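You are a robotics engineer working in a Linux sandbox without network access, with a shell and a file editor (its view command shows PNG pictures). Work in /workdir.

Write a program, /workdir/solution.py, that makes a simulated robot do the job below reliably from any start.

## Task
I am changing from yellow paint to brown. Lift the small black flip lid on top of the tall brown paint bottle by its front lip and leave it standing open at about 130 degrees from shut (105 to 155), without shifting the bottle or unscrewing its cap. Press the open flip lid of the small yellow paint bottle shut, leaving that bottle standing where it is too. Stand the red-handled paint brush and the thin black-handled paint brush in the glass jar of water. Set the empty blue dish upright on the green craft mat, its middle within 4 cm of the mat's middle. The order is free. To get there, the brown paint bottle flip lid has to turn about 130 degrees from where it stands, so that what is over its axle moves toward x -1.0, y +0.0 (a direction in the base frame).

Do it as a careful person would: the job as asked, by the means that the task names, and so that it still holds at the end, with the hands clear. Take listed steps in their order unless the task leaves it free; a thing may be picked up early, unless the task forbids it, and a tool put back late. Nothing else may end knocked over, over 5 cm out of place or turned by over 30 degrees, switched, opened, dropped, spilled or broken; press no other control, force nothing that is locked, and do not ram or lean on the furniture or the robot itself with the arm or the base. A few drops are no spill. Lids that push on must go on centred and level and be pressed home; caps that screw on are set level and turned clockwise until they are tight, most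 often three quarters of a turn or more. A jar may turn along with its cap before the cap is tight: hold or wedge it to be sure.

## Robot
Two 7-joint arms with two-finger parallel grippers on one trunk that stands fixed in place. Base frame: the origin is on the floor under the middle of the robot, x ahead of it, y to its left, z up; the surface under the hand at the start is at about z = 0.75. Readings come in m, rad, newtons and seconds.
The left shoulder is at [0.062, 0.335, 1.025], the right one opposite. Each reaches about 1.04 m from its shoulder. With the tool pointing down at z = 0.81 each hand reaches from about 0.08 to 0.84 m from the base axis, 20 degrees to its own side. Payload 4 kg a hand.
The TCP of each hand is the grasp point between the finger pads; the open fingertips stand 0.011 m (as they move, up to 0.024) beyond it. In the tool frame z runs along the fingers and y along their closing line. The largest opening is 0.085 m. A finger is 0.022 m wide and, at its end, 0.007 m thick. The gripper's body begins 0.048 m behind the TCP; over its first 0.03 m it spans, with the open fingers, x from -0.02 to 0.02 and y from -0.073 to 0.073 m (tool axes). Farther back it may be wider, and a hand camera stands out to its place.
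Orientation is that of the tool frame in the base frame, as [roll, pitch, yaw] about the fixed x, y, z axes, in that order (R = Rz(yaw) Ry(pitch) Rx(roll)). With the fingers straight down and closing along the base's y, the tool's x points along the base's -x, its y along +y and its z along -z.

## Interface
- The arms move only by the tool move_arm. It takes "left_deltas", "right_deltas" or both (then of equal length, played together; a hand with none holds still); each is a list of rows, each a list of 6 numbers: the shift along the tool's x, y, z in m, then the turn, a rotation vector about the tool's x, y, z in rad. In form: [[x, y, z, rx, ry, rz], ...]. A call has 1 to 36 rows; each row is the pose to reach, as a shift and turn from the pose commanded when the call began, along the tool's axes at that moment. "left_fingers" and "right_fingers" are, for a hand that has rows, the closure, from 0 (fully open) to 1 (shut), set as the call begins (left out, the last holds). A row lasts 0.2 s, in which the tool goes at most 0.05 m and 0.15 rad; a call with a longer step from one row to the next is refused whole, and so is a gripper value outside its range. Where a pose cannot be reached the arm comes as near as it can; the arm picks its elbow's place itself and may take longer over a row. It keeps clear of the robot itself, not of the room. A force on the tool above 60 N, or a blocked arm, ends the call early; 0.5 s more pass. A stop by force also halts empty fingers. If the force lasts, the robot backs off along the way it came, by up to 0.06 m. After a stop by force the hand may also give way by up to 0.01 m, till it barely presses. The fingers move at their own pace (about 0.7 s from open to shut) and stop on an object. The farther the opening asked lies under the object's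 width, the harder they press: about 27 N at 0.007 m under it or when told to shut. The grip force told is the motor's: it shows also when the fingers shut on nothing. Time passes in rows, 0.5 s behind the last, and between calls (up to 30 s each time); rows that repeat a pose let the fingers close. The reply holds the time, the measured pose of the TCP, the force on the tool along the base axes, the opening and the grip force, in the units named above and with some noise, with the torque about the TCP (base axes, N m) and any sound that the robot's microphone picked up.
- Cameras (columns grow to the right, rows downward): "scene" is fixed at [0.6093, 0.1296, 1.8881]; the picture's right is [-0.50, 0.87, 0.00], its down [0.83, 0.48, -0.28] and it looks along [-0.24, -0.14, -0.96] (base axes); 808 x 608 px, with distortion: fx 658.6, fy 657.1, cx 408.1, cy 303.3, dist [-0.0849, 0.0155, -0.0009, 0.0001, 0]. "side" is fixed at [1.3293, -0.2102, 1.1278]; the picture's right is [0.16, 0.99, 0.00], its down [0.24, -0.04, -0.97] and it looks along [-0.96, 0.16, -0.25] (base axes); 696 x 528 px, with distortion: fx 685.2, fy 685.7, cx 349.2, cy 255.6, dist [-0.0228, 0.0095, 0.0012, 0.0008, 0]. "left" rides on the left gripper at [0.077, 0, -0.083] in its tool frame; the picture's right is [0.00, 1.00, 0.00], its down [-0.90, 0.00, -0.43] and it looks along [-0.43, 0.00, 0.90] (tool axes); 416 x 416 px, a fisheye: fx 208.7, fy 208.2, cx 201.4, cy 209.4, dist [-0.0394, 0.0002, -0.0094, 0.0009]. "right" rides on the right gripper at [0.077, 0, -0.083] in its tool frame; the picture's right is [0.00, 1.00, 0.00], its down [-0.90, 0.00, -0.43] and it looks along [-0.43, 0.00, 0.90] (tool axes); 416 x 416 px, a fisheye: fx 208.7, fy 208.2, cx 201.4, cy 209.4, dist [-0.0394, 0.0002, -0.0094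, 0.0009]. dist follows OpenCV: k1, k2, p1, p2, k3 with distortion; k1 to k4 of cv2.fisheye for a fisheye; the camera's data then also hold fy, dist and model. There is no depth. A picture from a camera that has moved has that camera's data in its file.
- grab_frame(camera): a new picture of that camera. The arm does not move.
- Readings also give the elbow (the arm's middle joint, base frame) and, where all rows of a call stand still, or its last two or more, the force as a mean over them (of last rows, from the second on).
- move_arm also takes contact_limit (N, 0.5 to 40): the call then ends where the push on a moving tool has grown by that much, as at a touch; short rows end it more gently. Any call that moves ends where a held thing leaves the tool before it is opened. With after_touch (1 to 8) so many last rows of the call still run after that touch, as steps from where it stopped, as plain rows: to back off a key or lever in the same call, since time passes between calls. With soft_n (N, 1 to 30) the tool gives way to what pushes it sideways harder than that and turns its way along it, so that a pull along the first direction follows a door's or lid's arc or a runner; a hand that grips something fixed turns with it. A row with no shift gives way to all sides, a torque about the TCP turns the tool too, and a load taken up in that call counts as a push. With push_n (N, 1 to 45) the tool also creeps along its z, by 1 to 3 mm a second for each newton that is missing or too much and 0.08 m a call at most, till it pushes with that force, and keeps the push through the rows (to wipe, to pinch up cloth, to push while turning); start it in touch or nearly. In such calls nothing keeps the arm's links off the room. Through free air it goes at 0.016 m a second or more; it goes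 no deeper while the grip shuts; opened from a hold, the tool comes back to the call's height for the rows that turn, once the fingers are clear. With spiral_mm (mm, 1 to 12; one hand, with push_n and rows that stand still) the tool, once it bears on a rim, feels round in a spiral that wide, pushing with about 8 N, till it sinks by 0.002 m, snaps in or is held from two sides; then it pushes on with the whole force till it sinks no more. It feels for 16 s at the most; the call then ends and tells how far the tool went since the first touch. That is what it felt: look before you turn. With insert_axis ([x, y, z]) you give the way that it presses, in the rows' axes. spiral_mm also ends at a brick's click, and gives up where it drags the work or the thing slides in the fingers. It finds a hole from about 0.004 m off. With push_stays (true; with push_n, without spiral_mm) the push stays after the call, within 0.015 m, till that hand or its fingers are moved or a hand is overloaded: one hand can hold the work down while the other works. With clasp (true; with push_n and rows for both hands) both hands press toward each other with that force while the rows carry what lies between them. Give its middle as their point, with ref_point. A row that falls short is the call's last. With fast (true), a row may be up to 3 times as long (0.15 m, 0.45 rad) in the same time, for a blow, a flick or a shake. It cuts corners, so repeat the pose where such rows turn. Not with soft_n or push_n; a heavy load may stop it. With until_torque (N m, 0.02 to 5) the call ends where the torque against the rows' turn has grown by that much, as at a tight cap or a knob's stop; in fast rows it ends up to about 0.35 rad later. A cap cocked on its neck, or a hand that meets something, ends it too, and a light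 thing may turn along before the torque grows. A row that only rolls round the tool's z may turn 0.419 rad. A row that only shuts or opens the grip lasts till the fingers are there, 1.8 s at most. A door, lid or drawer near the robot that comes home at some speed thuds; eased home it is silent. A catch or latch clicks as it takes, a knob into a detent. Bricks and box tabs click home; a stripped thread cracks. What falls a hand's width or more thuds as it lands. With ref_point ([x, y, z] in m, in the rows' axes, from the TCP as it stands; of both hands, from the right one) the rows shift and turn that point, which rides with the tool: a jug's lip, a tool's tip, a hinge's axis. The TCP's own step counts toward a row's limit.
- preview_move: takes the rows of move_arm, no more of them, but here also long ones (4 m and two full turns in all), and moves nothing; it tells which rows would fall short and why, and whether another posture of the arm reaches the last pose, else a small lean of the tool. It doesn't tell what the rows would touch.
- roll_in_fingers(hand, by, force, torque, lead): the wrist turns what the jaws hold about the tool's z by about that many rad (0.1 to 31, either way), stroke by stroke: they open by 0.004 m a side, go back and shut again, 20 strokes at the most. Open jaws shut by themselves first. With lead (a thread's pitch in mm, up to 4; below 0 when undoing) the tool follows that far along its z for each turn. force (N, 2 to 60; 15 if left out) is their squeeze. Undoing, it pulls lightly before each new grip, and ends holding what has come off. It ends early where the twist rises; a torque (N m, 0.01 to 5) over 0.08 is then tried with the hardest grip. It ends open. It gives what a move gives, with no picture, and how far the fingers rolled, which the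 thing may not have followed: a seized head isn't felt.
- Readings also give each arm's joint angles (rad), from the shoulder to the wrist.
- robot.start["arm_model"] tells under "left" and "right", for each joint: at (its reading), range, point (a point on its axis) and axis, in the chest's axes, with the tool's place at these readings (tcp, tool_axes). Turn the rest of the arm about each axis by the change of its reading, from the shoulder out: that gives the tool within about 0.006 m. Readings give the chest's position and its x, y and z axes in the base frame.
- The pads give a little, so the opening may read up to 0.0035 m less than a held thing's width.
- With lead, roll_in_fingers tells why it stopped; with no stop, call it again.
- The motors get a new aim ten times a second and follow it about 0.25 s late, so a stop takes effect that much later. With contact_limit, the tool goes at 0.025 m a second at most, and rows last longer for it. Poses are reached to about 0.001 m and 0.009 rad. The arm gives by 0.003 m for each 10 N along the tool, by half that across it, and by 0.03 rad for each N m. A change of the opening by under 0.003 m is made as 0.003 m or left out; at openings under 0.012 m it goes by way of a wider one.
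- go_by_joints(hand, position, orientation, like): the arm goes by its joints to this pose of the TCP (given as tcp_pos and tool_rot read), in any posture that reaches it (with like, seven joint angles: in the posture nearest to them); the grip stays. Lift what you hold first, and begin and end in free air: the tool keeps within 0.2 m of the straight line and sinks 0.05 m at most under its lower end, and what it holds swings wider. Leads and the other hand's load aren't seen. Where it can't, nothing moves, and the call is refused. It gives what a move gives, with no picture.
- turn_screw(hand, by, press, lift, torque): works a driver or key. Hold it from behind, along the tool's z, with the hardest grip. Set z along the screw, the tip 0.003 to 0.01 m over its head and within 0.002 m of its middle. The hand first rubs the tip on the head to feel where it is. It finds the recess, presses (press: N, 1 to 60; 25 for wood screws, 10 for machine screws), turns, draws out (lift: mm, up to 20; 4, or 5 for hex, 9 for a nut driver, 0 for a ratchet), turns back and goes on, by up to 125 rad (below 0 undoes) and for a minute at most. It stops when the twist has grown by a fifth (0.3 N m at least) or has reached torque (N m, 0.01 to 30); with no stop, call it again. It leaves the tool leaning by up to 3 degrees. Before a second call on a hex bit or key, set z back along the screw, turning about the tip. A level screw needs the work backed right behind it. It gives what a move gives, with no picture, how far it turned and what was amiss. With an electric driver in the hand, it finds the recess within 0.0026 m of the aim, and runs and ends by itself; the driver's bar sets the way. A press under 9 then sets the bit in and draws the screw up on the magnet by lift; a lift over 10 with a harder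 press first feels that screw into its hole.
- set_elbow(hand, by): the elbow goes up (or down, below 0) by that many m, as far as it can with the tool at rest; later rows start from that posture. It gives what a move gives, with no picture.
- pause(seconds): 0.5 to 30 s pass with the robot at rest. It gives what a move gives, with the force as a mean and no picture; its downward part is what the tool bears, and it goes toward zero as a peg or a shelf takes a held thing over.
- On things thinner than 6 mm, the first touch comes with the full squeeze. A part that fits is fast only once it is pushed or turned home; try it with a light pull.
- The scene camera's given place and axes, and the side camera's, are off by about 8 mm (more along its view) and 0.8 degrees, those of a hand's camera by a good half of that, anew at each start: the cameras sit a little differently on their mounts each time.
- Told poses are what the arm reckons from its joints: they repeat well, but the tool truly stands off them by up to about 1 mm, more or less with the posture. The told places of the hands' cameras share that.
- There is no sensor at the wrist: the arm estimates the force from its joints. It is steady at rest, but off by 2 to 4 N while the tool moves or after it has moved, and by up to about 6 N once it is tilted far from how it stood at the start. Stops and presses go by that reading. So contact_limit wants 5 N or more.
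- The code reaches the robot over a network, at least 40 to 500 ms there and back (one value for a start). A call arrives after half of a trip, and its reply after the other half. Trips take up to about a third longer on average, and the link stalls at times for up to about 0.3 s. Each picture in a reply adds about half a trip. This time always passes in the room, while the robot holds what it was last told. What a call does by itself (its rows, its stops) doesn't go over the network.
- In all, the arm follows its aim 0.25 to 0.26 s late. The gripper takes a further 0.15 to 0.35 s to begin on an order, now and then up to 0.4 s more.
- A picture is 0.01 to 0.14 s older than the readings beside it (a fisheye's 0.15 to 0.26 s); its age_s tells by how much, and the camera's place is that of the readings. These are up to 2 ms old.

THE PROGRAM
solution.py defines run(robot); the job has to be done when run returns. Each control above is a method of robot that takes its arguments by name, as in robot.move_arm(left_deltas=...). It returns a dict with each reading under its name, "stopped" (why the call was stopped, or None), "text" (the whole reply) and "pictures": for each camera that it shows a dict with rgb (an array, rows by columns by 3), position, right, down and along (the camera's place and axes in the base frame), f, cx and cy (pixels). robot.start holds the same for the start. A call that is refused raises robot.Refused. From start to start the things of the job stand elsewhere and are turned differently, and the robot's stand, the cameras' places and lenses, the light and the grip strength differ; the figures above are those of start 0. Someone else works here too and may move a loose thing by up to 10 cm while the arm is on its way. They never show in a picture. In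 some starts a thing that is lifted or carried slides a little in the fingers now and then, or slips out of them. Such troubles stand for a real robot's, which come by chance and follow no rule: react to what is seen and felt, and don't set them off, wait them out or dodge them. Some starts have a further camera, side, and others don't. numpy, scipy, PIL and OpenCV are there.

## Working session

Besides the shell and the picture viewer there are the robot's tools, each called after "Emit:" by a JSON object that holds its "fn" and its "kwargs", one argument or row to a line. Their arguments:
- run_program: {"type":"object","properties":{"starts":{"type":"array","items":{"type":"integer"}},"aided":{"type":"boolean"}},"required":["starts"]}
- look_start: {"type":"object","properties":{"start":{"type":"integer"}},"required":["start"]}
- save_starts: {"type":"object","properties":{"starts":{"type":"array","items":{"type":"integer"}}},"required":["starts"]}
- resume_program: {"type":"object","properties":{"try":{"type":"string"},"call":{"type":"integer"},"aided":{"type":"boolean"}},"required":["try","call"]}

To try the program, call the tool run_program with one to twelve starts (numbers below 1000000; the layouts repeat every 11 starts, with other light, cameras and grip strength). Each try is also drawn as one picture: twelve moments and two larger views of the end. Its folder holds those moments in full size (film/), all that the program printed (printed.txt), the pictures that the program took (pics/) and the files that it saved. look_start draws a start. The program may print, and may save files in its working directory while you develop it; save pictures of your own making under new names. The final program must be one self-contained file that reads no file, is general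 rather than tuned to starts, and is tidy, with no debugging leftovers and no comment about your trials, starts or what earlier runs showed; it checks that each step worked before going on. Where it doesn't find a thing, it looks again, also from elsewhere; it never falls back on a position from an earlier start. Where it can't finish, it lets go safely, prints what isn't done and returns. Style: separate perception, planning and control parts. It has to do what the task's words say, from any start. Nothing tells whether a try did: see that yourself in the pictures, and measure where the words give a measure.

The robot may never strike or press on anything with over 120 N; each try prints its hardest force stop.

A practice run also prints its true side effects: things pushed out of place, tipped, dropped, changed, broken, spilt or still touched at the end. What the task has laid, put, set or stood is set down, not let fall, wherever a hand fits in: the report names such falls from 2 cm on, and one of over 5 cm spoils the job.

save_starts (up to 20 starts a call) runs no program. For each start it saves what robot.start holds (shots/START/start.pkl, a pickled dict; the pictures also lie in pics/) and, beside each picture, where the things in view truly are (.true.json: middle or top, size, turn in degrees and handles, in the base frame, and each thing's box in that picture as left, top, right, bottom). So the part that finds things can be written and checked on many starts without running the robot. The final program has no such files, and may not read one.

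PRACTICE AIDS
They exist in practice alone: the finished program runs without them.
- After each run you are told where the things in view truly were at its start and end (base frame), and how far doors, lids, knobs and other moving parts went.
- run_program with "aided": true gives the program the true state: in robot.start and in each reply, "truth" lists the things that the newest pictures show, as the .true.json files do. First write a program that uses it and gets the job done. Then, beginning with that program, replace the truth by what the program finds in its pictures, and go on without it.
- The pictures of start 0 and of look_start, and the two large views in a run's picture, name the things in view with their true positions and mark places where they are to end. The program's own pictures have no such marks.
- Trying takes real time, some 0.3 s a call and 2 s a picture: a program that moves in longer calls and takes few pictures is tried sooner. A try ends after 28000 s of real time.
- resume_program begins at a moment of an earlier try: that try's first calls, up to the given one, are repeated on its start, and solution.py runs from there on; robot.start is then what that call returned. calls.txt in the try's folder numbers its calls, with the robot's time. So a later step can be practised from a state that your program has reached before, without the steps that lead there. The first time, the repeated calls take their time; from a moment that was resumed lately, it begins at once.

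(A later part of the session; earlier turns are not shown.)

Emit:
{"fn": "run_program", "kwargs": {
  "starts": [160,161,162,163,164,165,166,167,168,169,170]
}}

```text
start 160: the program ran to its end; ended at 960 s after 493 calls; force stops 0; side effects: none; picture: runs/038_start160/film.png
truly, at the start (base frame, m): brown paint bottle flip lid middle [0.637, 0.101, 0.9], turned to -0.0 degrees (shut 0.0, open 165.0); flat paint brush middle [0.664, -0.275, 0.754], turned -180.0 degrees; brush water jar middle [0.525, -0.335, 0.797], turned 90.0 degrees; round paint brush middle [0.779, -0.275, 0.754], turned -179.0 degrees; blue mixing dish middle [0.605, -0.245, 0.764], turned 90.0 degrees; green craft mat middle [0.503, 0.301, 0.751], turned 145.0 degrees; yellow paint bottle flip lid middle [0.503, -0.203, 0.855], turned to 100.0 degrees (shut 0.0, open 165.0); white paint bottle flip lid middle [0.491, -0.245, 0.846], turned to -0.0 degrees (shut 0.0, open 165.0); white paint bottle cap middle [0.49, -0.245, 0.835], turned 75.0 degrees; yellow paint bottle cap middle [0.52, -0.2, 0.835], turned 100.0 degrees; glue gun plug middle [0.412, -0.352, 0.789], turned 90.0 degrees; white paint bottle middle [0.49, -0.245, 0.794], turned 75.0 degrees; yellow paint bottle middle [0.52, -0.2, 0.794], turned 100.0 degrees; heat tool plug middle [0.412, -0.448, 0.789], turned 90.0 degrees; loaded glue stick middle [0.337, 0.011, 0.881], slid to 0.0 (shut 0.0, open 0.055); yellow paint dish middle [0.615, -0.155, 0.764], turned 90.0 degrees
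truly, at the end (base frame, m): brown paint bottle flip lid middle [0.612, 0.1, 0.906], turned to 128.9 degrees (shut 0.0, open 165.0); flat paint brush middle [0.517, -0.353, 0.836], turned 164.0 degrees; brush water jar middle [0.525, -0.337, 0.797], turned 94.0 degrees; round paint brush middle [0.531, -0.355, 0.835], turned 167.0 degrees; blue mixing dish middle [0.5, 0.299, 0.766], turned -2.0 degrees; green craft mat middle [0.503, 0.301, 0.751], turned 145.0 degrees; yellow paint bottle flip lid middle [0.522, -0.2, 0.846], turned to -0.0 degrees (shut 0.0, open 165.0); heat tool plug middle [0.412, -0.448, 0.789], turned 90.0 degrees; glue gun plug middle [0.412, -0.352, 0.789], turned 90.0 degrees; heat tool switch middle [0.585, -0.539, 0.803], slid to 0.0 (shut 0.0, open 0.006)
truly, parts that move: brown paint bottle flip lid turns from 0 (shut) to 165 (open) degrees: -0 at the start, -0 to 128.9 on the way, 128.9 at the end; yellow paint bottle flip lid turns from 0 (shut) to 165 (open) degrees: 100 at the start, -0 to 100 on the way, -0 at the end; white paint bottle flip lid turns from 0 (shut) to 165 (open) degrees: -0 at the start, -0 to -0 on the way, -0 at the end; loaded glue stick slides from 0 (shut) to 55 (open) mm: 0 at the start, 0 to 0 on the way, 0 at the end; glue gun switch slides from 0 (shut) to 5 (open) mm: -0 at the start, -0 to -0 on the way, -0 at the end; glue gun trigger turns from 0 (shut) to 20 (open) degrees: -0 at the start, -0 to -0 on the way, -0 at the end; decoupage glue bottle flip lid turns from 0 (shut) to 165 (open) degrees: -0 at the start, -0 to -0 on the way, -0 at the end; heat tool switch slides from 0 (shut) to 6 (open) mm: 0 at the start, 0 to 0 on the way, 0 at the end
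Trying to set the dish on the mat: the dish has moved
The job is done.

start 161: the program ran to its end; ended at 757 s after 447 calls; force stops 0; side effects: none; picture: runs/038_start161/film.png
truly, at the start (base frame, m): brown paint bottle flip lid middle [0.537, 0.151, 0.9], turned to -0.0 degrees (shut 0.0, open 165.0); flat paint brush middle [0.564, -0.225, 0.754], turned -180.0 degrees; brush water jar middle [0.425, -0.285, 0.797], turned 90.0 degrees; round paint brush middle [0.679, -0.225, 0.754], turned -179.0 degrees; blue mixing dish middle [0.505, -0.195, 0.764], turned 90.0 degrees; green craft mat middle [0.403, 0.351, 0.751], turned 145.0 degrees; yellow paint bottle flip lid middle [0.403, -0.153, 0.855], turned to 100.0 degrees (shut 0.0, open 165.0); brown paint bottle cap middle [0.537, 0.151, 0.889], turned 90.0 degrees; white paint bottle flip lid middle [0.391, -0.195, 0.846], turned to -0.0 degrees (shut 0.0, open 165.0); white paint bottle cap middle [0.39, -0.195, 0.835], turned 75.0 degrees; yellow paint bottle cap middle [0.42, -0.15, 0.835], turned 100.0 degrees; brown paint bottle middle [0.537, 0.151, 0.821], turned 90.0 degrees; decoupage glue bottle flip lid middle [0.596, 0.16, 0.842], turned to -0.0 degrees (shut 0.0, open 165.0); loaded glue stick middle [0.237, 0.061, 0.881], slid to 0.0 (shut 0.0, open 0.055); decoupage glue bottle cap middle [0.595, 0.16, 0.832], turned 98.0 degrees; white paint bottle middle [0.39, -0.195, 0.794], turned 75.0 degrees
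truly, at the end (base frame, m): brown paint bottle flip lid middle [0.511, 0.149, 0.905], turned to 131.3 degrees (shut 0.0, open 165.0); flat paint brush middle [0.42, -0.267, 0.837], turned -4.0 degrees; brush water jar middle [0.425, -0.285, 0.797], turned 90.0 degrees; round paint brush middle [0.428, -0.267, 0.833], turned -12.0 degrees; blue mixing dish middle [0.402, 0.347, 0.766], turned 90.0 degrees; green craft mat middle [0.403, 0.351, 0.751], turned 145.0 degrees; yellow paint bottle flip lid middle [0.419, -0.15, 0.846], turned to -0.0 degrees (shut 0.0, open 165.0); heat tool plug middle [0.312, -0.398, 0.789], turned 90.0 degrees; heat tool switch middle [0.485, -0.489, 0.803], slid to 0.0 (shut 0.0, open 0.006); craft heat tool middle [0.489, -0.461, 0.776], turned 82.0 degrees; glue gun plug middle [0.312, -0.302, 0.789], turned 90.0 degrees
truly, parts that move: brown paint bottle flip lid turns from 0 (shut) to 165 (open) degrees: -0 at the start, -0 to 131.3 on the way, 131.3 at the end; yellow paint bottle flip lid turns from 0 (shut) to 165 (open) degrees: 100 at the start, -0 to 100 on the way, -0 at the end; white paint bottle flip lid turns from 0 (shut) to 165 (open) degrees: -0 at the start, -0 to -0 on the way, -0 at the end; decoupage glue bottle flip lid turns from 0 (shut) to 165 (open) degrees: -0 at the start, -0 to -0 on the way, -0 at the end; loaded glue stick slides from 0 (shut) to 55 (open) mm: 0 at the start, 0 to 0 on the way, 0 at the end; glue gun trigger turns from 0 (shut) to 20 (open) degrees: -0 at the start, -0 to -0 on the way, -0 at the end; heat tool switch slides from 0 (shut) to 6 (open) mm: 0 at the start, 0 to 0 on the way, 0 at the end
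The job is done.

start 162: the program ran to its end; ended at 764 s after 444 calls; force stops 0; side effects: none; picture: runs/038_start162/film.png
truly, at the start (base frame, m): brown paint bottle flip lid middle [0.587, 0.051, 0.9], turned to -0.0 degrees (shut 0.0, open 165.0); flat paint brush middle [0.614, -0.325, 0.754], turned -180.0 degrees; brush water jar middle [0.475, -0.385, 0.797], turned 90.0 degrees; round paint brush middle [0.729, -0.325, 0.754], turned -179.0 degrees; blue mixing dish middle [0.555, -0.295, 0.764], turned 90.0 degrees; green craft mat middle [0.453, 0.251, 0.751], turned 145.0 degrees; yellow paint bottle flip lid middle [0.453, -0.253, 0.855], turned to 100.0 degrees (shut 0.0, open 165.0); brown paint bottle cap middle [0.587, 0.051, 0.889], turned 90.0 degrees; decoupage glue bottle flip lid middle [0.646, 0.06, 0.842], turned to -0.0 degrees (shut 0.0, open 165.0); decoupage glue bottle cap middle [0.645, 0.06, 0.832], turned 98.0 degrees; brown paint bottle middle [0.587, 0.051, 0.821], turned 90.0 degrees; white paint bottle flip lid middle [0.441, -0.295, 0.846], turned to -0.0 degrees (shut 0.0, open 165.0); white paint bottle cap middle [0.44, -0.295, 0.835], turned 75.0 degrees; decoupage glue bottle middle [0.645, 0.06, 0.793], turned 98.0 degrees; yellow paint bottle cap middle [0.47, -0.25, 0.835], turned 100.0 degrees; loaded glue stick middle [0.287, -0.039, 0.881], slid to 0.0 (shut 0.0, open 0.055)
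truly, at the end (base frame, m): brown paint bottle flip lid middle [0.562, 0.052, 0.906], turned to 128.7 degrees (shut 0.0, open 165.0); flat paint brush middle [0.466, -0.401, 0.836], turned 161.0 degrees; brush water jar middle [0.475, -0.385, 0.797], turned 90.0 degrees; round paint brush middle [0.475, -0.402, 0.832], turned 148.0 degrees; blue mixing dish middle [0.453, 0.248, 0.766], turned 89.0 degrees; green craft mat middle [0.453, 0.251, 0.751], turned 145.0 degrees; yellow paint bottle flip lid middle [0.47, -0.25, 0.846], turned to -0.0 degrees (shut 0.0, open 165.0); heat tool plug middle [0.362, -0.498, 0.789], turned 90.0 degrees; glue gun plug middle [0.362, -0.402, 0.789], turned 90.0 degrees; heat tool switch middle [0.535, -0.589, 0.803], slid to 0.0 (shut 0.0, open 0.006); craft heat tool middle [0.539, -0.561, 0.776], turned 82.0 degrees; white paint bottle flip lid middle [0.441, -0.295, 0.846], turned to -0.0 degrees (shut 0.0, open 165.0); white paint bottle cap middle [0.44, -0.295, 0.835], turned 75.0 degrees
truly, parts that move: brown paint bottle flip lid turns from 0 (shut) to 165 (open) degrees: -0 at the start, -0 to 128.7 on the way, 128.7 at the end; yellow paint bottle flip lid turns from 0 (shut) to 165 (open) degrees: 100 at the start, -0 to 100 on the way, -0 at the end; decoupage glue bottle flip lid turns from 0 (shut) to 165 (open) degrees: -0 at the start, -0 to -0 on the way, -0 at the end; white paint bottle flip lid turns from 0 (shut) to 165 (open) degrees: -0 at the start, -0 to -0 on the way, -0 at the end; loaded glue stick slides from 0 (shut) to 55 (open) mm: 0 at the start, 0 to 0 on the way, 0 at the end; glue gun trigger turns from 0 (shut) to 20 (open) degrees: -0 at the start, -0 to -0 on the way, -0 at the end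; heat tool switch slides from 0 (shut) to 6 (open) mm: 0 at the start, 0 to 0 on the way, 0 at the end; fairy light switch slides from 0 (shut) to 6 (open) mm: 0 at the start, 0 to 0 on the way, 0 at the end
The job is done.

start 163: the program ran to its end; ended at 791 s after 444 calls; force stops 0; side effects: none; picture: runs/038_start163/film.png
truly, at the start (base frame, m): brown paint bottle flip lid middle [0.588, 0.15, 0.9], turned to -0.0 degrees (shut 0.0, open 165.0); flat paint brush middle [0.614, -0.225, 0.754], turned -180.0 degrees; brush water jar middle [0.475, -0.285, 0.797], turned 90.0 degrees; round paint brush middle [0.729, -0.225, 0.754], turned -179.0 degrees; blue mixing dish middle [0.555, -0.195, 0.764], turned 90.0 degrees; green craft mat middle [0.454, 0.35, 0.751], turned 145.0 degrees; yellow paint bottle flip lid middle [0.453, -0.153, 0.855], turned to 100.0 degrees (shut 0.0, open 165.0); brown paint bottle cap middle [0.587, 0.15, 0.889], turned 90.0 degrees; white paint bottle flip lid middle [0.44, -0.195, 0.846], turned to -0.0 degrees (shut 0.0, open 165.0); loaded glue stick middle [0.287, 0.061, 0.881], slid to 0.0 (shut 0.0, open 0.055); white paint bottle cap middle [0.44, -0.195, 0.835], turned 75.0 degrees; yellow paint bottle cap middle [0.47, -0.15, 0.835], turned 100.0 degrees; hot glue gun middle [0.304, 0.044, 0.827], turned 90.0 degrees; brown paint bottle middle [0.587, 0.15, 0.821], turned 90.0 degrees; white paint bottle middle [0.44, -0.195, 0.794], turned 75.0 degrees; decoupage glue bottle flip lid middle [0.646, 0.159, 0.842], turned to -0.0 degrees (shut 0.0, open 165.0)
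truly, at the end (base frame, m): brown paint bottle flip lid middle [0.564, 0.15, 0.907], turned to 121.4 degrees (shut 0.0, open 165.0); flat paint brush middle [0.485, -0.299, 0.836], turned -139.0 degrees; brush water jar middle [0.475, -0.285, 0.797], turned 90.0 degrees; round paint brush middle [0.493, -0.291, 0.834], turned 173.0 degrees; blue mixing dish middle [0.455, 0.351, 0.766], turned 90.0 degrees; green craft mat middle [0.454, 0.35, 0.751], turned 145.0 degrees; yellow paint bottle flip lid middle [0.47, -0.151, 0.846], turned to -0.0 degrees (shut 0.0, open 165.0); heat tool plug middle [0.361, -0.398, 0.789], turned 90.0 degrees; heat tool switch middle [0.534, -0.49, 0.803], slid to 0.0 (shut 0.0, open 0.006); glue gun plug middle [0.361, -0.302, 0.789], turned 90.0 degrees; craft heat tool middle [0.538, -0.461, 0.776], turned 82.0 degrees
truly, parts that move: brown paint bottle flip lid turns from 0 (shut) to 165 (open) degrees: -0 at the start, -0 to 121.4 on the way, 121.4 at the end; yellow paint bottle flip lid turns from 0 (shut) to 165 (open) degrees: 100 at the start, -0 to 100 on the way, -0 at the end; white paint bottle flip lid turns from 0 (shut) to 165 (open) degrees: -0 at the start, -0 to -0 on the way, -0 at the end; loaded glue stick slides from 0 (shut) to 55 (open) mm: 0 at the start, 0 to 0 on the way, 0 at the end; decoupage glue bottle flip lid turns from 0 (shut) to 165 (open) degrees: -0 at the start, -0 to -0 on the way, -0 at the end; glue gun trigger turns from 0 (shut) to 20 (open) degrees: -0 at the start, -0 to -0 on the way, -0 at the end; glue gun switch slides from 0 (shut) to 5 (open) mm: -0 at the start, -0 to -0 on the way, -0 at the end; heat tool switch slides from 0 (shut) to 6 (open) mm: 0 at the start, 0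 to 0 on the way, 0 at the end
The job is done.

start 164: the program ran to its end; ended at 800 s after 445 calls; force stops 0; side effects: none; picture: runs/038_start164/film.png
truly, at the start (base frame, m): brown paint bottle flip lid middle [0.538, 0.1, 0.9], turned to -0.0 degrees (shut 0.0, open 165.0); flat paint brush middle [0.564, -0.275, 0.754], turned -180.0 degrees; brush water jar middle [0.425, -0.335, 0.797], turned 90.0 degrees; round paint brush middle [0.679, -0.275, 0.754], turned -179.0 degrees; blue mixing dish middle [0.505, -0.245, 0.764], turned 90.0 degrees; green craft mat middle [0.404, 0.3, 0.751], turned 145.0 degrees; yellow paint bottle flip lid middle [0.403, -0.203, 0.855], turned to 100.0 degrees (shut 0.0, open 165.0); loaded glue stick middle [0.237, 0.011, 0.881], slid to 0.0 (shut 0.0, open 0.055); brown paint bottle cap middle [0.537, 0.1, 0.889], turned 90.0 degrees; white paint bottle flip lid middle [0.39, -0.245, 0.846], turned to -0.0 degrees (shut 0.0, open 165.0); white paint bottle cap middle [0.39, -0.245, 0.835], turned 75.0 degrees; yellow paint bottle cap middle [0.42, -0.2, 0.835], turned 100.0 degrees; hot glue gun middle [0.254, -0.006, 0.827], turned 90.0 degrees; glue gun trigger middle [0.251, -0.004, 0.806], turned to -0.0 degrees (shut 0.0, open 20.0); white paint bottle middle [0.39, -0.245, 0.794], turned 75.0 degrees; brown paint bottle middle [0.537, 0.1, 0.821], turned 90.0 degrees
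truly, at the end (base frame, m): brown paint bottle flip lid middle [0.512, 0.1, 0.906], turned to 130.0 degrees (shut 0.0, open 165.0); flat paint brush middle [0.416, -0.351, 0.836], turned 161.0 degrees; brush water jar middle [0.425, -0.335, 0.797], turned 90.0 degrees; round paint brush middle [0.426, -0.353, 0.833], turned -75.0 degrees; blue mixing dish middle [0.406, 0.299, 0.766], turned 95.0 degrees; green craft mat middle [0.404, 0.3, 0.751], turned 145.0 degrees; yellow paint bottle flip lid middle [0.42, -0.2, 0.846], turned to -0.0 degrees (shut 0.0, open 165.0); heat tool plug middle [0.311, -0.448, 0.789], turned 90.0 degrees; heat tool switch middle [0.484, -0.54, 0.803], slid to 0.0 (shut 0.0, open 0.006); glue gun plug middle [0.311, -0.352, 0.789], turned 90.0 degrees; craft heat tool middle [0.488, -0.511, 0.776], turned 82.0 degrees
truly, parts that move: brown paint bottle flip lid turns from 0 (shut) to 165 (open) degrees: -0 at the start, -0 to 130 on the way, 130 at the end; yellow paint bottle flip lid turns from 0 (shut) to 165 (open) degrees: 100 at the start, -0 to 100 on the way, -0 at the end; loaded glue stick slides from 0 (shut) to 55 (open) mm: 0 at the start, 0 to 0 on the way, 0 at the end; white paint bottle flip lid turns from 0 (shut) to 165 (open) degrees: -0 at the start, -0 to -0 on the way, -0 at the end; glue gun trigger turns from 0 (shut) to 20 (open) degrees: -0 at the start, -0 to -0 on the way, -0 at the end; heat tool switch slides from 0 (shut) to 6 (open) mm: 0 at the start, 0 to 0 on the way, 0 at the end; decoupage glue bottle flip lid turns from 0 (shut) to 165 (open) degrees: -0 at the start, -0 to -0 on the way, -0 at the end
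The job is done.

start 165: the program ran to its end; ended at 793 s after 443 calls; force stops 0; side effects: none; picture: runs/038_start165/film.png
truly, at the start (base frame, m): brown paint bottle flip lid middle [0.537, 0.101, 0.9], turned to -0.0 degrees (shut 0.0, open 165.0); flat paint brush middle [0.564, -0.275, 0.754], turned -180.0 degrees; brush water jar middle [0.41, -0.329, 0.797], turned 6.0 degrees; round paint brush middle [0.679, -0.275, 0.754], turned -179.0 degrees; blue mixing dish middle [0.505, -0.245, 0.764], turned 90.0 degrees; green craft mat middle [0.403, 0.301, 0.751], turned 145.0 degrees; yellow paint bottle flip lid middle [0.403, -0.203, 0.855], turned to 100.0 degrees (shut 0.0, open 165.0); white paint bottle flip lid middle [0.391, -0.245, 0.846], turned to -0.0 degrees (shut 0.0, open 165.0); white paint bottle cap middle [0.39, -0.245, 0.835], turned 75.0 degrees; yellow paint bottle cap middle [0.42, -0.2, 0.835], turned 100.0 degrees; loaded glue stick middle [0.237, 0.011, 0.881], slid to 0.0 (shut 0.0, open 0.055); brown paint bottle cap middle [0.537, 0.101, 0.889], turned 90.0 degrees; white paint bottle middle [0.39, -0.245, 0.794], turned 75.0 degrees; glue gun plug middle [0.312, -0.352, 0.789], turned 90.0 degrees; yellow paint bottle middle [0.42, -0.2, 0.794], turned 100.0 degrees; heat tool plug middle [0.312, -0.448, 0.789], turned 90.0 degrees
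truly, at the end (base frame, m): brown paint bottle flip lid middle [0.512, 0.1, 0.906], turned to 127.3 degrees (shut 0.0, open 165.0); flat paint brush middle [0.412, -0.311, 0.836], turned -3.0 degrees; brush water jar middle [0.41, -0.329, 0.797], turned 6.0 degrees; round paint brush middle [0.421, -0.314, 0.833], turned -23.0 degrees; blue mixing dish middle [0.404, 0.3, 0.766], turned 90.0 degrees; green craft mat middle [0.403, 0.301, 0.751], turned 145.0 degrees; yellow paint bottle flip lid middle [0.42, -0.2, 0.846], turned to -0.0 degrees (shut 0.0, open 165.0); heat tool plug middle [0.312, -0.448, 0.789], turned 90.0 degrees; heat tool switch middle [0.485, -0.539, 0.803], slid to 0.0 (shut 0.0, open 0.006); glue gun plug middle [0.312, -0.352, 0.789], turned 90.0 degrees; craft heat tool middle [0.489, -0.511, 0.776], turned 82.0 degrees
truly, parts that move: brown paint bottle flip lid turns from 0 (shut) to 165 (open) degrees: -0 at the start, -0 to 127.3 on the way, 127.3 at the end; yellow paint bottle flip lid turns from 0 (shut) to 165 (open) degrees: 100 at the start, -0 to 100 on the way, -0 at the end; white paint bottle flip lid turns from 0 (shut) to 165 (open) degrees: -0 at the start, -0 to -0 on the way, -0 at the end; loaded glue stick slides from 0 (shut) to 55 (open) mm: 0 at the start, 0 to 0 on the way, 0 at the end; glue gun trigger turns from 0 (shut) to 20 (open) degrees: -0 at the start, -0 to -0 on the way, -0 at the end; decoupage glue bottle flip lid turns from 0 (shut) to 165 (open) degrees: -0 at the start, -0 to -0 on the way, -0 at the end; heat tool switch slides from 0 (shut) to 6 (open) mm: 0 at the start, 0 to 0 on the way, 0 at the end
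The job is done.

start 166: the program ran to its end; ended at 759 s after 443 calls; force stops 0; side effects: none; picture: runs/038_start166/film.png
truly, at the start (base frame, m): brown paint bottle flip lid middle [0.537, 0.051, 0.9], turned to -0.0 degrees (shut 0.0, open 165.0); flat paint brush middle [0.564, -0.325, 0.754], turned -180.0 degrees; brush water jar middle [0.415, -0.373, 0.797], turned -82.0 degrees; round paint brush middle [0.679, -0.325, 0.754], turned -179.0 degrees; blue mixing dish middle [0.505, -0.295, 0.764], turned 90.0 degrees; green craft mat middle [0.403, 0.251, 0.751], turned 145.0 degrees; yellow paint bottle flip lid middle [0.403, -0.253, 0.855], turned to 100.0 degrees (shut 0.0, open 165.0); brown paint bottle cap middle [0.537, 0.051, 0.889], turned 90.0 degrees; white paint bottle flip lid middle [0.391, -0.295, 0.846], turned to -0.0 degrees (shut 0.0, open 165.0); white paint bottle cap middle [0.39, -0.295, 0.835], turned 75.0 degrees; yellow paint bottle cap middle [0.42, -0.25, 0.835], turned 100.0 degrees; decoupage glue bottle flip lid middle [0.596, 0.06, 0.842], turned to -0.0 degrees (shut 0.0, open 165.0); decoupage glue bottle cap middle [0.595, 0.06, 0.832], turned 98.0 degrees; brown paint bottle middle [0.537, 0.051, 0.821], turned 90.0 degrees; white paint bottle middle [0.39, -0.295, 0.794], turned 75.0 degrees; glue gun plug middle [0.312, -0.402, 0.789], turned 90.0 degrees
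truly, at the end (base frame, m): brown paint bottle flip lid middle [0.512, 0.052, 0.906], turned to 125.9 degrees (shut 0.0, open 165.0); flat paint brush middle [0.411, -0.391, 0.836], turned 163.0 degrees; brush water jar middle [0.415, -0.373, 0.797], turned -82.0 degrees; round paint brush middle [0.42, -0.392, 0.834], turned 135.0 degrees; blue mixing dish middle [0.403, 0.249, 0.766], turned 90.0 degrees; green craft mat middle [0.403, 0.251, 0.751], turned 145.0 degrees; yellow paint bottle flip lid middle [0.421, -0.25, 0.846], turned to -0.0 degrees (shut 0.0, open 165.0); heat tool plug middle [0.312, -0.498, 0.789], turned 90.0 degrees; glue gun plug middle [0.312, -0.402, 0.789], turned 90.0 degrees; heat tool switch middle [0.485, -0.589, 0.803], slid to 0.0 (shut 0.0, open 0.006); craft heat tool middle [0.489, -0.561, 0.776], turned 82.0 degrees; white paint bottle flip lid middle [0.391, -0.295, 0.846], turned to -0.0 degrees (shut 0.0, open 165.0); white paint bottle cap middle [0.39, -0.295, 0.835], turned 75.0 degrees; power block lead middle [0.34, -0.592, 0.64]
truly, parts that move: brown paint bottle flip lid turns from 0 (shut) to 165 (open) degrees: -0 at the start, -0 to 125.9 on the way, 125.9 at the end; yellow paint bottle flip lid turns from 0 (shut) to 165 (open) degrees: 100 at the start, -0 to 100 on the way, -0 at the end; white paint bottle flip lid turns from 0 (shut) to 165 (open) degrees: -0 at the start, -0 to -0 on the way, -0 at the end; decoupage glue bottle flip lid turns from 0 (shut) to 165 (open) degrees: -0 at the start, -0 to -0 on the way, -0 at the end; loaded glue stick slides from 0 (shut) to 55 (open) mm: 0 at the start, 0 to 0 on the way, 0 at the end; glue gun trigger turns from 0 (shut) to 20 (open) degrees: -0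 at the start, -0 to -0 on the way, -0 at the end; heat tool switch slides from 0 (shut) to 6 (open) mm: 0 at the start, 0 to 0 on the way, 0 at the end
The job is done.

start 167: the program ran to its end; ended at 862 s after 443 calls; force stops 0; side effects: none; picture: runs/038_start167/film.png
truly, at the start (base frame, m): brown paint bottle flip lid middle [0.587, 0.101, 0.9], turned to -0.0 degrees (shut 0.0, open 165.0); flat paint brush middle [0.614, -0.275, 0.754], turned -180.0 degrees; brush water jar middle [0.461, -0.338, 0.797], turned 0.0 degrees; round paint brush middle [0.729, -0.275, 0.754], turned -179.0 degrees; blue mixing dish middle [0.555, -0.245, 0.764], turned 90.0 degrees; green craft mat middle [0.453, 0.301, 0.751], turned 145.0 degrees; yellow paint bottle flip lid middle [0.453, -0.203, 0.855], turned to 100.0 degrees (shut 0.0, open 165.0); brown paint bottle cap middle [0.587, 0.101, 0.889], turned 90.0 degrees; loaded glue stick middle [0.287, 0.011, 0.881], slid to 0.0 (shut 0.0, open 0.055); white paint bottle flip lid middle [0.441, -0.245, 0.846], turned to -0.0 degrees (shut 0.0, open 165.0); white paint bottle cap middle [0.44, -0.245, 0.835], turned 75.0 degrees; yellow paint bottle cap middle [0.47, -0.2, 0.835], turned 100.0 degrees; brown paint bottle middle [0.587, 0.101, 0.821], turned 90.0 degrees; decoupage glue bottle flip lid middle [0.646, 0.11, 0.842], turned to -0.0 degrees (shut 0.0, open 165.0); hot glue gun middle [0.304, -0.006, 0.827], turned 90.0 degrees; decoupage glue bottle cap middle [0.645, 0.11, 0.832], turned 98.0 degrees
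truly, at the end (base frame, m): brown paint bottle flip lid middle [0.563, 0.1, 0.906], turned to 127.5 degrees (shut 0.0, open 165.0); flat paint brush middle [0.465, -0.356, 0.837], turned -141.0 degrees; brush water jar middle [0.461, -0.338, 0.797], turned 0.0 degrees; round paint brush middle [0.478, -0.345, 0.833], turned -151.0 degrees; blue mixing dish middle [0.454, 0.299, 0.766], turned 90.0 degrees; green craft mat middle [0.453, 0.301, 0.751], turned 145.0 degrees; yellow paint bottle flip lid middle [0.471, -0.2, 0.846], turned to -0.0 degrees (shut 0.0, open 165.0); heat tool plug middle [0.362, -0.448, 0.789], turned 90.0 degrees; heat tool switch middle [0.535, -0.539, 0.803], slid to 0.0 (shut 0.0, open 0.006); glue gun plug middle [0.362, -0.352, 0.789], turned 90.0 degrees; craft heat tool middle [0.539, -0.511, 0.776], turned 82.0 degrees
truly, parts that move: brown paint bottle flip lid turns from 0 (shut) to 165 (open) degrees: -0 at the start, -0 to 127.5 on the way, 127.5 at the end; yellow paint bottle flip lid turns from 0 (shut) to 165 (open) degrees: 100 at the start, -0 to 100 on the way, -0 at the end; loaded glue stick slides from 0 (shut) to 55 (open) mm: 0 at the start, 0 to 0 on the way, 0 at the end; white paint bottle flip lid turns from 0 (shut) to 165 (open) degrees: -0 at the start, -0 to -0 on the way, -0 at the end; decoupage glue bottle flip lid turns from 0 (shut) to 165 (open) degrees: -0 at the start, -0 to -0 on the way, -0 at the end; glue gun trigger turns from 0 (shut) to 20 (open) degrees: -0 at the start, -0 to -0 on the way, -0 at the end; glue gun switch slides from 0 (shut) to 5 (open) mm: -0 at the start, -0 to -0 on the way, -0 at the end; heat tool switch slides from 0 (shut) to 6 (open) mm: 0 at the start, 0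 to 0 on the way, 0 at the end
The job is done.

start 168: the program ran to its end; ended at 780 s after 443 calls; force stops 0; side effects: none; picture: runs/038_start168/film.png
truly, at the start (base frame, m): brown paint bottle flip lid middle [0.637, 0.101, 0.9], turned to -0.0 degrees (shut 0.0, open 165.0); flat paint brush middle [0.664, -0.275, 0.754], turned -180.0 degrees; brush water jar middle [0.546, -0.336, 0.797], turned -179.0 degrees; round paint brush middle [0.779, -0.275, 0.754], turned -179.0 degrees; blue mixing dish middle [0.605, -0.245, 0.764], turned 90.0 degrees; green craft mat middle [0.503, 0.301, 0.751], turned 145.0 degrees; yellow paint bottle flip lid middle [0.503, -0.203, 0.855], turned to 100.0 degrees (shut 0.0, open 165.0); white paint bottle flip lid middle [0.491, -0.245, 0.846], turned to -0.0 degrees (shut 0.0, open 165.0); white paint bottle cap middle [0.49, -0.245, 0.835], turned 75.0 degrees; yellow paint bottle cap middle [0.52, -0.2, 0.835], turned 100.0 degrees; glue gun plug middle [0.412, -0.352, 0.789], turned 90.0 degrees; white paint bottle middle [0.49, -0.245, 0.794], turned 75.0 degrees; loaded glue stick middle [0.337, 0.011, 0.881], slid to 0.0 (shut 0.0, open 0.055); yellow paint bottle middle [0.52, -0.2, 0.794], turned 100.0 degrees; heat tool plug middle [0.412, -0.448, 0.789], turned 90.0 degrees; hot glue gun middle [0.354, -0.006, 0.827], turned 90.0 degrees
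truly, at the end (base frame, m): brown paint bottle flip lid middle [0.614, 0.1, 0.907], turned to 124.7 degrees (shut 0.0, open 165.0); flat paint brush middle [0.55, -0.354, 0.837], turned 168.0 degrees; brush water jar middle [0.546, -0.336, 0.797], turned -179.0 degrees; round paint brush middle [0.54, -0.352, 0.832], turned 152.0 degrees; blue mixing dish middle [0.503, 0.3, 0.766], turned 91.0 degrees; green craft mat middle [0.503, 0.301, 0.751], turned 145.0 degrees; yellow paint bottle flip lid middle [0.519, -0.201, 0.846], turned to -0.0 degrees (shut 0.0, open 165.0); heat tool plug middle [0.412, -0.448, 0.789], turned 90.0 degrees; glue gun plug middle [0.412, -0.352, 0.789], turned 90.0 degrees; heat tool switch middle [0.585, -0.539, 0.803], slid to 0.0 (shut 0.0, open 0.006)
truly, parts that move: brown paint bottle flip lid turns from 0 (shut) to 165 (open) degrees: -0 at the start, -0 to 124.7 on the way, 124.7 at the end; yellow paint bottle flip lid turns from 0 (shut) to 165 (open) degrees: 100 at the start, -0 to 100 on the way, -0 at the end; white paint bottle flip lid turns from 0 (shut) to 165 (open) degrees: -0 at the start, -0 to -0 on the way, -0 at the end; loaded glue stick slides from 0 (shut) to 55 (open) mm: 0 at the start, 0 to 0 on the way, 0 at the end; glue gun switch slides from 0 (shut) to 5 (open) mm: -0 at the start, -0 to -0 on the way, -0 at the end; glue gun trigger turns from 0 (shut) to 20 (open) degrees: -0 at the start, -0 to -0 on the way, -0 at the end; decoupage glue bottle flip lid turns from 0 (shut) to 165 (open) degrees: -0 at the start, -0 to -0 on the way, -0 at the end; heat tool switch slides from 0 (shut) to 6 (open) mm: 0 at the start, 0 to 0 on the way, 0 at the end
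The job is done.

start 169: the program ran to its end; ended at 838 s after 443 calls; force stops 0; side effects: none; picture: runs/038_start169/film.png
truly, at the start (base frame, m): brown paint bottle flip lid middle [0.588, 0.15, 0.9], turned to -0.0 degrees (shut 0.0, open 165.0); flat paint brush middle [0.614, -0.225, 0.754], turned -180.0 degrees; brush water jar middle [0.469, -0.277, 0.797], turned -174.0 degrees; round paint brush middle [0.729, -0.225, 0.754], turned -179.0 degrees; blue mixing dish middle [0.555, -0.195, 0.764], turned 90.0 degrees; green craft mat middle [0.454, 0.35, 0.751], turned 145.0 degrees; yellow paint bottle flip lid middle [0.453, -0.153, 0.855], turned to 100.0 degrees (shut 0.0, open 165.0); white paint bottle flip lid middle [0.44, -0.195, 0.846], turned to -0.0 degrees (shut 0.0, open 165.0); white paint bottle cap middle [0.44, -0.195, 0.835], turned 75.0 degrees; yellow paint bottle cap middle [0.47, -0.15, 0.835], turned 100.0 degrees; brown paint bottle cap middle [0.587, 0.15, 0.889], turned 90.0 degrees; loaded glue stick middle [0.287, 0.061, 0.881], slid to 0.0 (shut 0.0, open 0.055); white paint bottle middle [0.44, -0.195, 0.794], turned 75.0 degrees; yellow paint bottle middle [0.47, -0.15, 0.794], turned 100.0 degrees; glue gun plug middle [0.361, -0.302, 0.789], turned 90.0 degrees; hot glue gun middle [0.304, 0.044, 0.827], turned 90.0 degrees
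truly, at the end (base frame, m): brown paint bottle flip lid middle [0.562, 0.149, 0.905], turned to 131.4 degrees (shut 0.0, open 165.0); flat paint brush middle [0.483, -0.288, 0.836], turned -141.0 degrees; brush water jar middle [0.469, -0.277, 0.797], turned -174.0 degrees; round paint brush middle [0.465, -0.297, 0.836], turned -171.0 degrees; blue mixing dish middle [0.454, 0.351, 0.766], turned 90.0 degrees; green craft mat middle [0.454, 0.35, 0.751], turned 145.0 degrees; yellow paint bottle flip lid middle [0.47, -0.15, 0.846], turned to -0.0 degrees (shut 0.0, open 165.0); heat tool plug middle [0.361, -0.398, 0.789], turned 90.0 degrees; heat tool switch middle [0.534, -0.49, 0.803], slid to 0.0 (shut 0.0, open 0.006); glue gun plug middle [0.361, -0.302, 0.789], turned 90.0 degrees; craft heat tool middle [0.538, -0.461, 0.776], turned 82.0 degrees
truly, parts that move: brown paint bottle flip lid turns from 0 (shut) to 165 (open) degrees: -0 at the start, -0 to 131.4 on the way, 131.4 at the end; yellow paint bottle flip lid turns from 0 (shut) to 165 (open) degrees: 100 at the start, -0 to 100 on the way, -0 at the end; white paint bottle flip lid turns from 0 (shut) to 165 (open) degrees: -0 at the start, -0 to -0 on the way, -0 at the end; loaded glue stick slides from 0 (shut) to 55 (open) mm: 0 at the start, 0 to 0 on the way, 0 at the end; decoupage glue bottle flip lid turns from 0 (shut) to 165 (open) degrees: -0 at the start, -0 to -0 on the way, -0 at the end; glue gun trigger turns from 0 (shut) to 20 (open) degrees: -0 at the start, -0 to -0 on the way, -0 at the end; glue gun switch slides from 0 (shut) to 5 (open) mm: -0 at the start, -0 to -0 on the way, -0 at the end; heat tool switch slides from 0 (shut) to 6 (open) mm: 0 at the start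, 0 to 0 on the way, 0 at the end
The job is done.

start 170: the program ran to its end; ended at 842 s after 444 calls; force stops 0; side effects: none; picture: runs/038_start170/film.png
truly, at the start (base frame, m): brown paint bottle flip lid middle [0.587, 0.101, 0.9], turned to -0.0 degrees (shut 0.0, open 165.0); flat paint brush middle [0.614, -0.275, 0.754], turned -180.0 degrees; brush water jar middle [0.518, -0.336, 0.797], turned -178.0 degrees; round paint brush middle [0.729, -0.275, 0.754], turned -179.0 degrees; blue mixing dish middle [0.555, -0.245, 0.764], turned 90.0 degrees; green craft mat middle [0.453, 0.301, 0.751], turned 145.0 degrees; yellow paint bottle flip lid middle [0.453, -0.203, 0.855], turned to 100.0 degrees (shut 0.0, open 165.0); brown paint bottle cap middle [0.587, 0.101, 0.889], turned 90.0 degrees; white paint bottle flip lid middle [0.441, -0.245, 0.846], turned to -0.0 degrees (shut 0.0, open 165.0); white paint bottle cap middle [0.44, -0.245, 0.835], turned 75.0 degrees; yellow paint bottle cap middle [0.47, -0.2, 0.835], turned 100.0 degrees; loaded glue stick middle [0.287, 0.011, 0.881], slid to 0.0 (shut 0.0, open 0.055); glue gun plug middle [0.362, -0.352, 0.789], turned 90.0 degrees; white paint bottle middle [0.44, -0.245, 0.794], turned 75.0 degrees; brown paint bottle middle [0.587, 0.101, 0.821], turned 90.0 degrees; heat tool plug middle [0.362, -0.448, 0.789], turned 90.0 degrees
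truly, at the end (base frame, m): brown paint bottle flip lid middle [0.562, 0.1, 0.905], turned to 133.8 degrees (shut 0.0, open 165.0); flat paint brush middle [0.509, -0.352, 0.837], turned -175.0 degrees; brush water jar middle [0.518, -0.336, 0.797], turned -178.0 degrees; round paint brush middle [0.523, -0.353, 0.833], turned 161.0 degrees; blue mixing dish middle [0.453, 0.299, 0.766], turned 91.0 degrees; green craft mat middle [0.453, 0.301, 0.751], turned 145.0 degrees; yellow paint bottle flip lid middle [0.471, -0.2, 0.846], turned to -0.0 degrees (shut 0.0, open 165.0); heat tool plug middle [0.362, -0.448, 0.789], turned 90.0 degrees; heat tool switch middle [0.535, -0.539, 0.803], slid to 0.0 (shut 0.0, open 0.006); glue gun plug middle [0.362, -0.352, 0.789], turned 90.0 degrees; craft heat tool middle [0.539, -0.511, 0.776], turned 82.0 degrees
truly, parts that move: brown paint bottle flip lid turns from 0 (shut) to 165 (open) degrees: -0 at the start, -0 to 133.8 on the way, 133.8 at the end; yellow paint bottle flip lid turns from 0 (shut) to 165 (open) degrees: 100 at the start, -0 to 100 on the way, -0 at the end; white paint bottle flip lid turns from 0 (shut) to 165 (open) degrees: -0 at the start, -0 to -0 on the way, -0 at the end; loaded glue stick slides from 0 (shut) to 55 (open) mm: 0 at the start, 0 to 0 on the way, 0 at the end; decoupage glue bottle flip lid turns from 0 (shut) to 165 (open) degrees: -0 at the start, -0 to -0 on the way, -0 at the end; glue gun trigger turns from 0 (shut) to 20 (open) degrees: -0 at the start, -0 to -0 on the way, -0 at the end; heat tool switch slides from 0 (shut) to 6 (open) mm: 0 at the start, 0 to 0 on the way, 0 at the end; glue gun switch slides from 0 (shut) to 5 (open) mm: -0 at the start, -0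 to -0 on the way, -0 at the end
The job is done.
```

View /workdir/runs/038_start160/film.png

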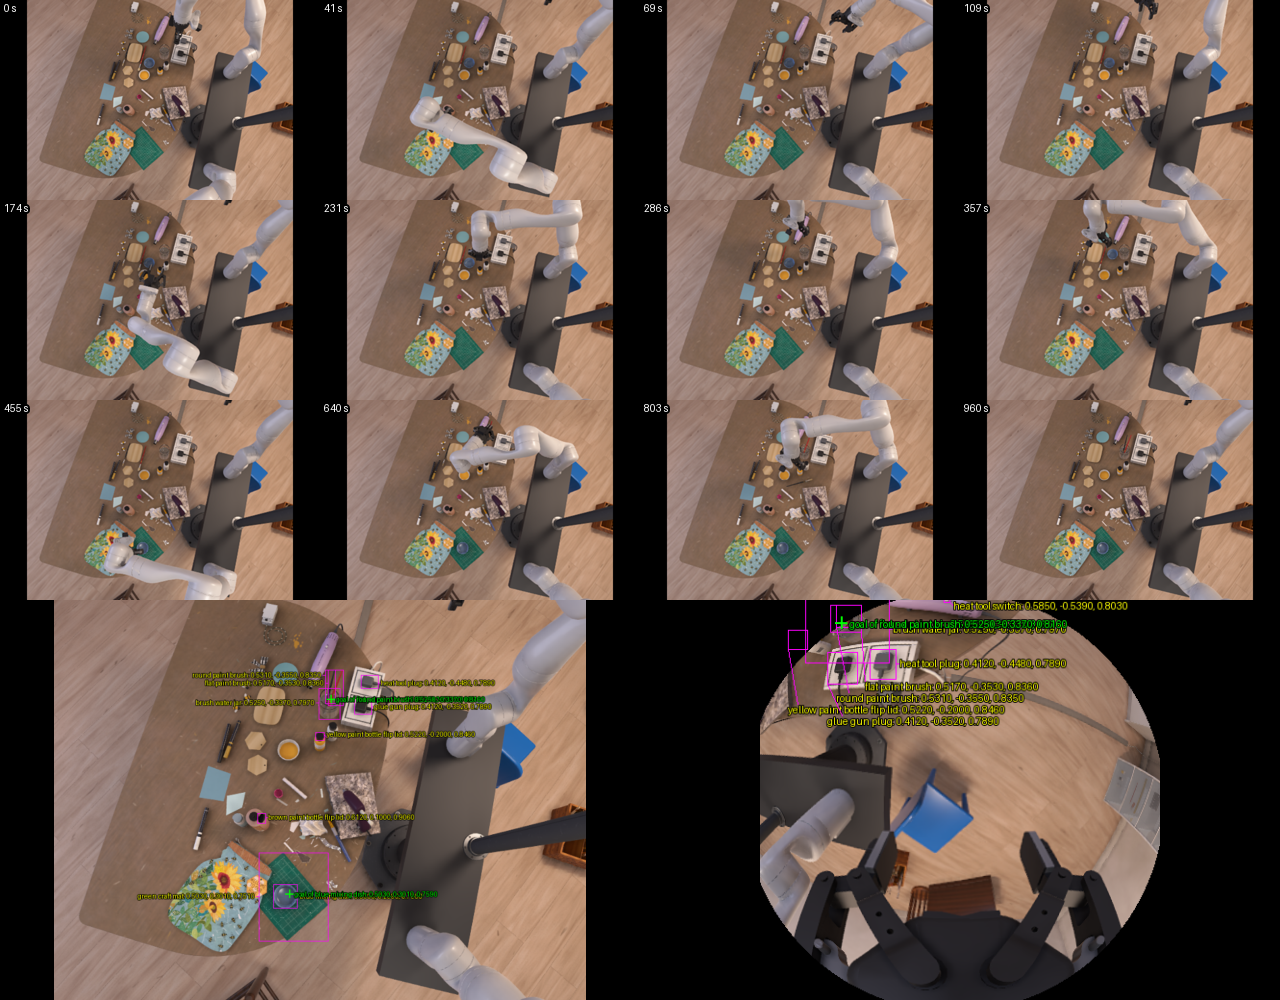

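View /workdir/runs/038_start169/film.png

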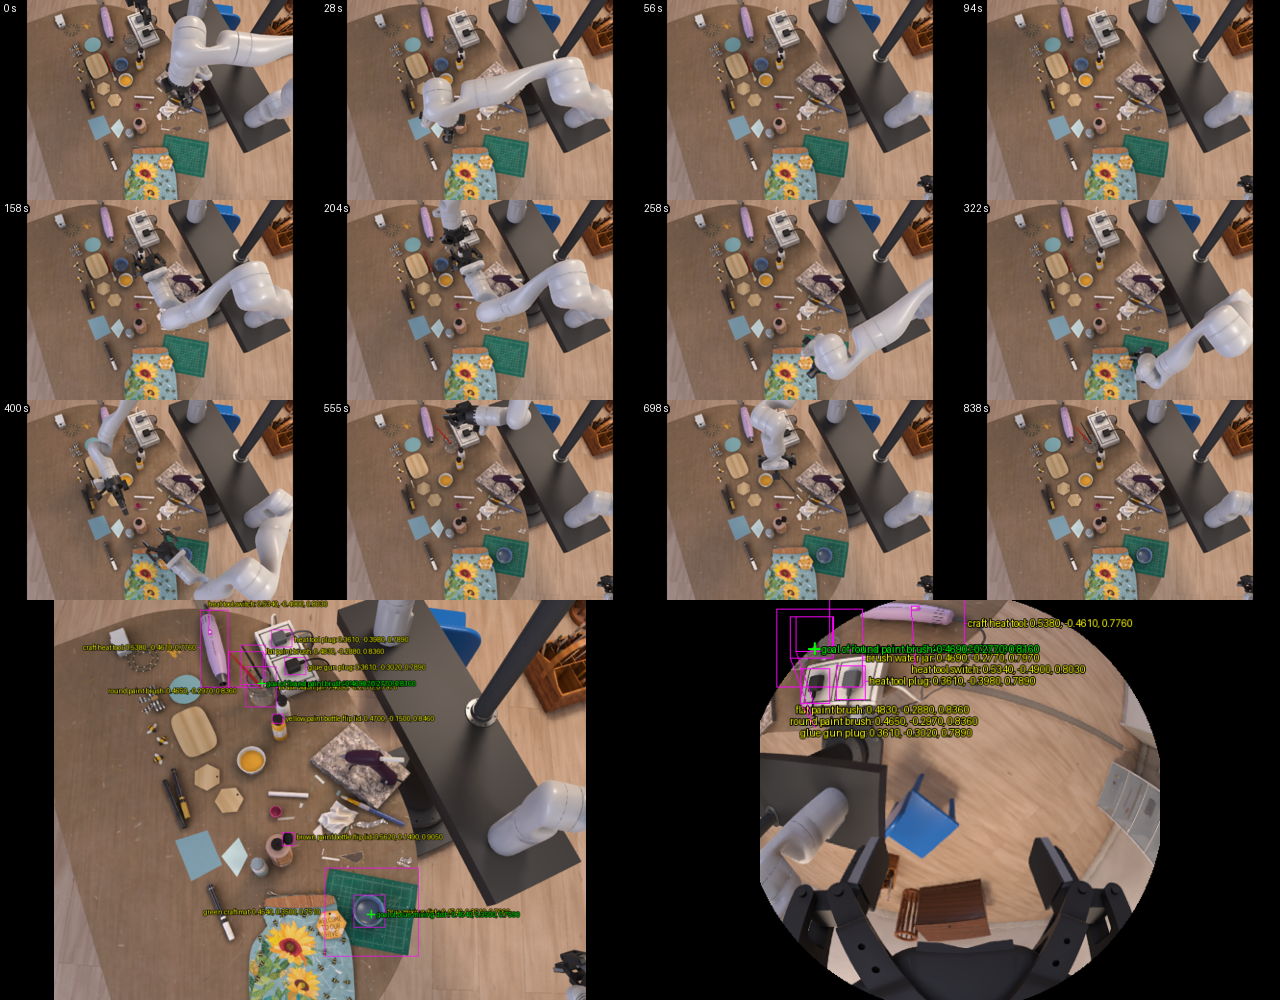

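```bash
cd /workdir; md5sum solution.py; ls runs/038_start160; df -h /workdir | tail -1
```

```text
b8657e6150ed9509f623a22f6f0fa656  solution.py
calls.txt
film
film.png
pics
printed.txt
solution.py
/dev/vda        252G  8.6G   73G  11% /
```

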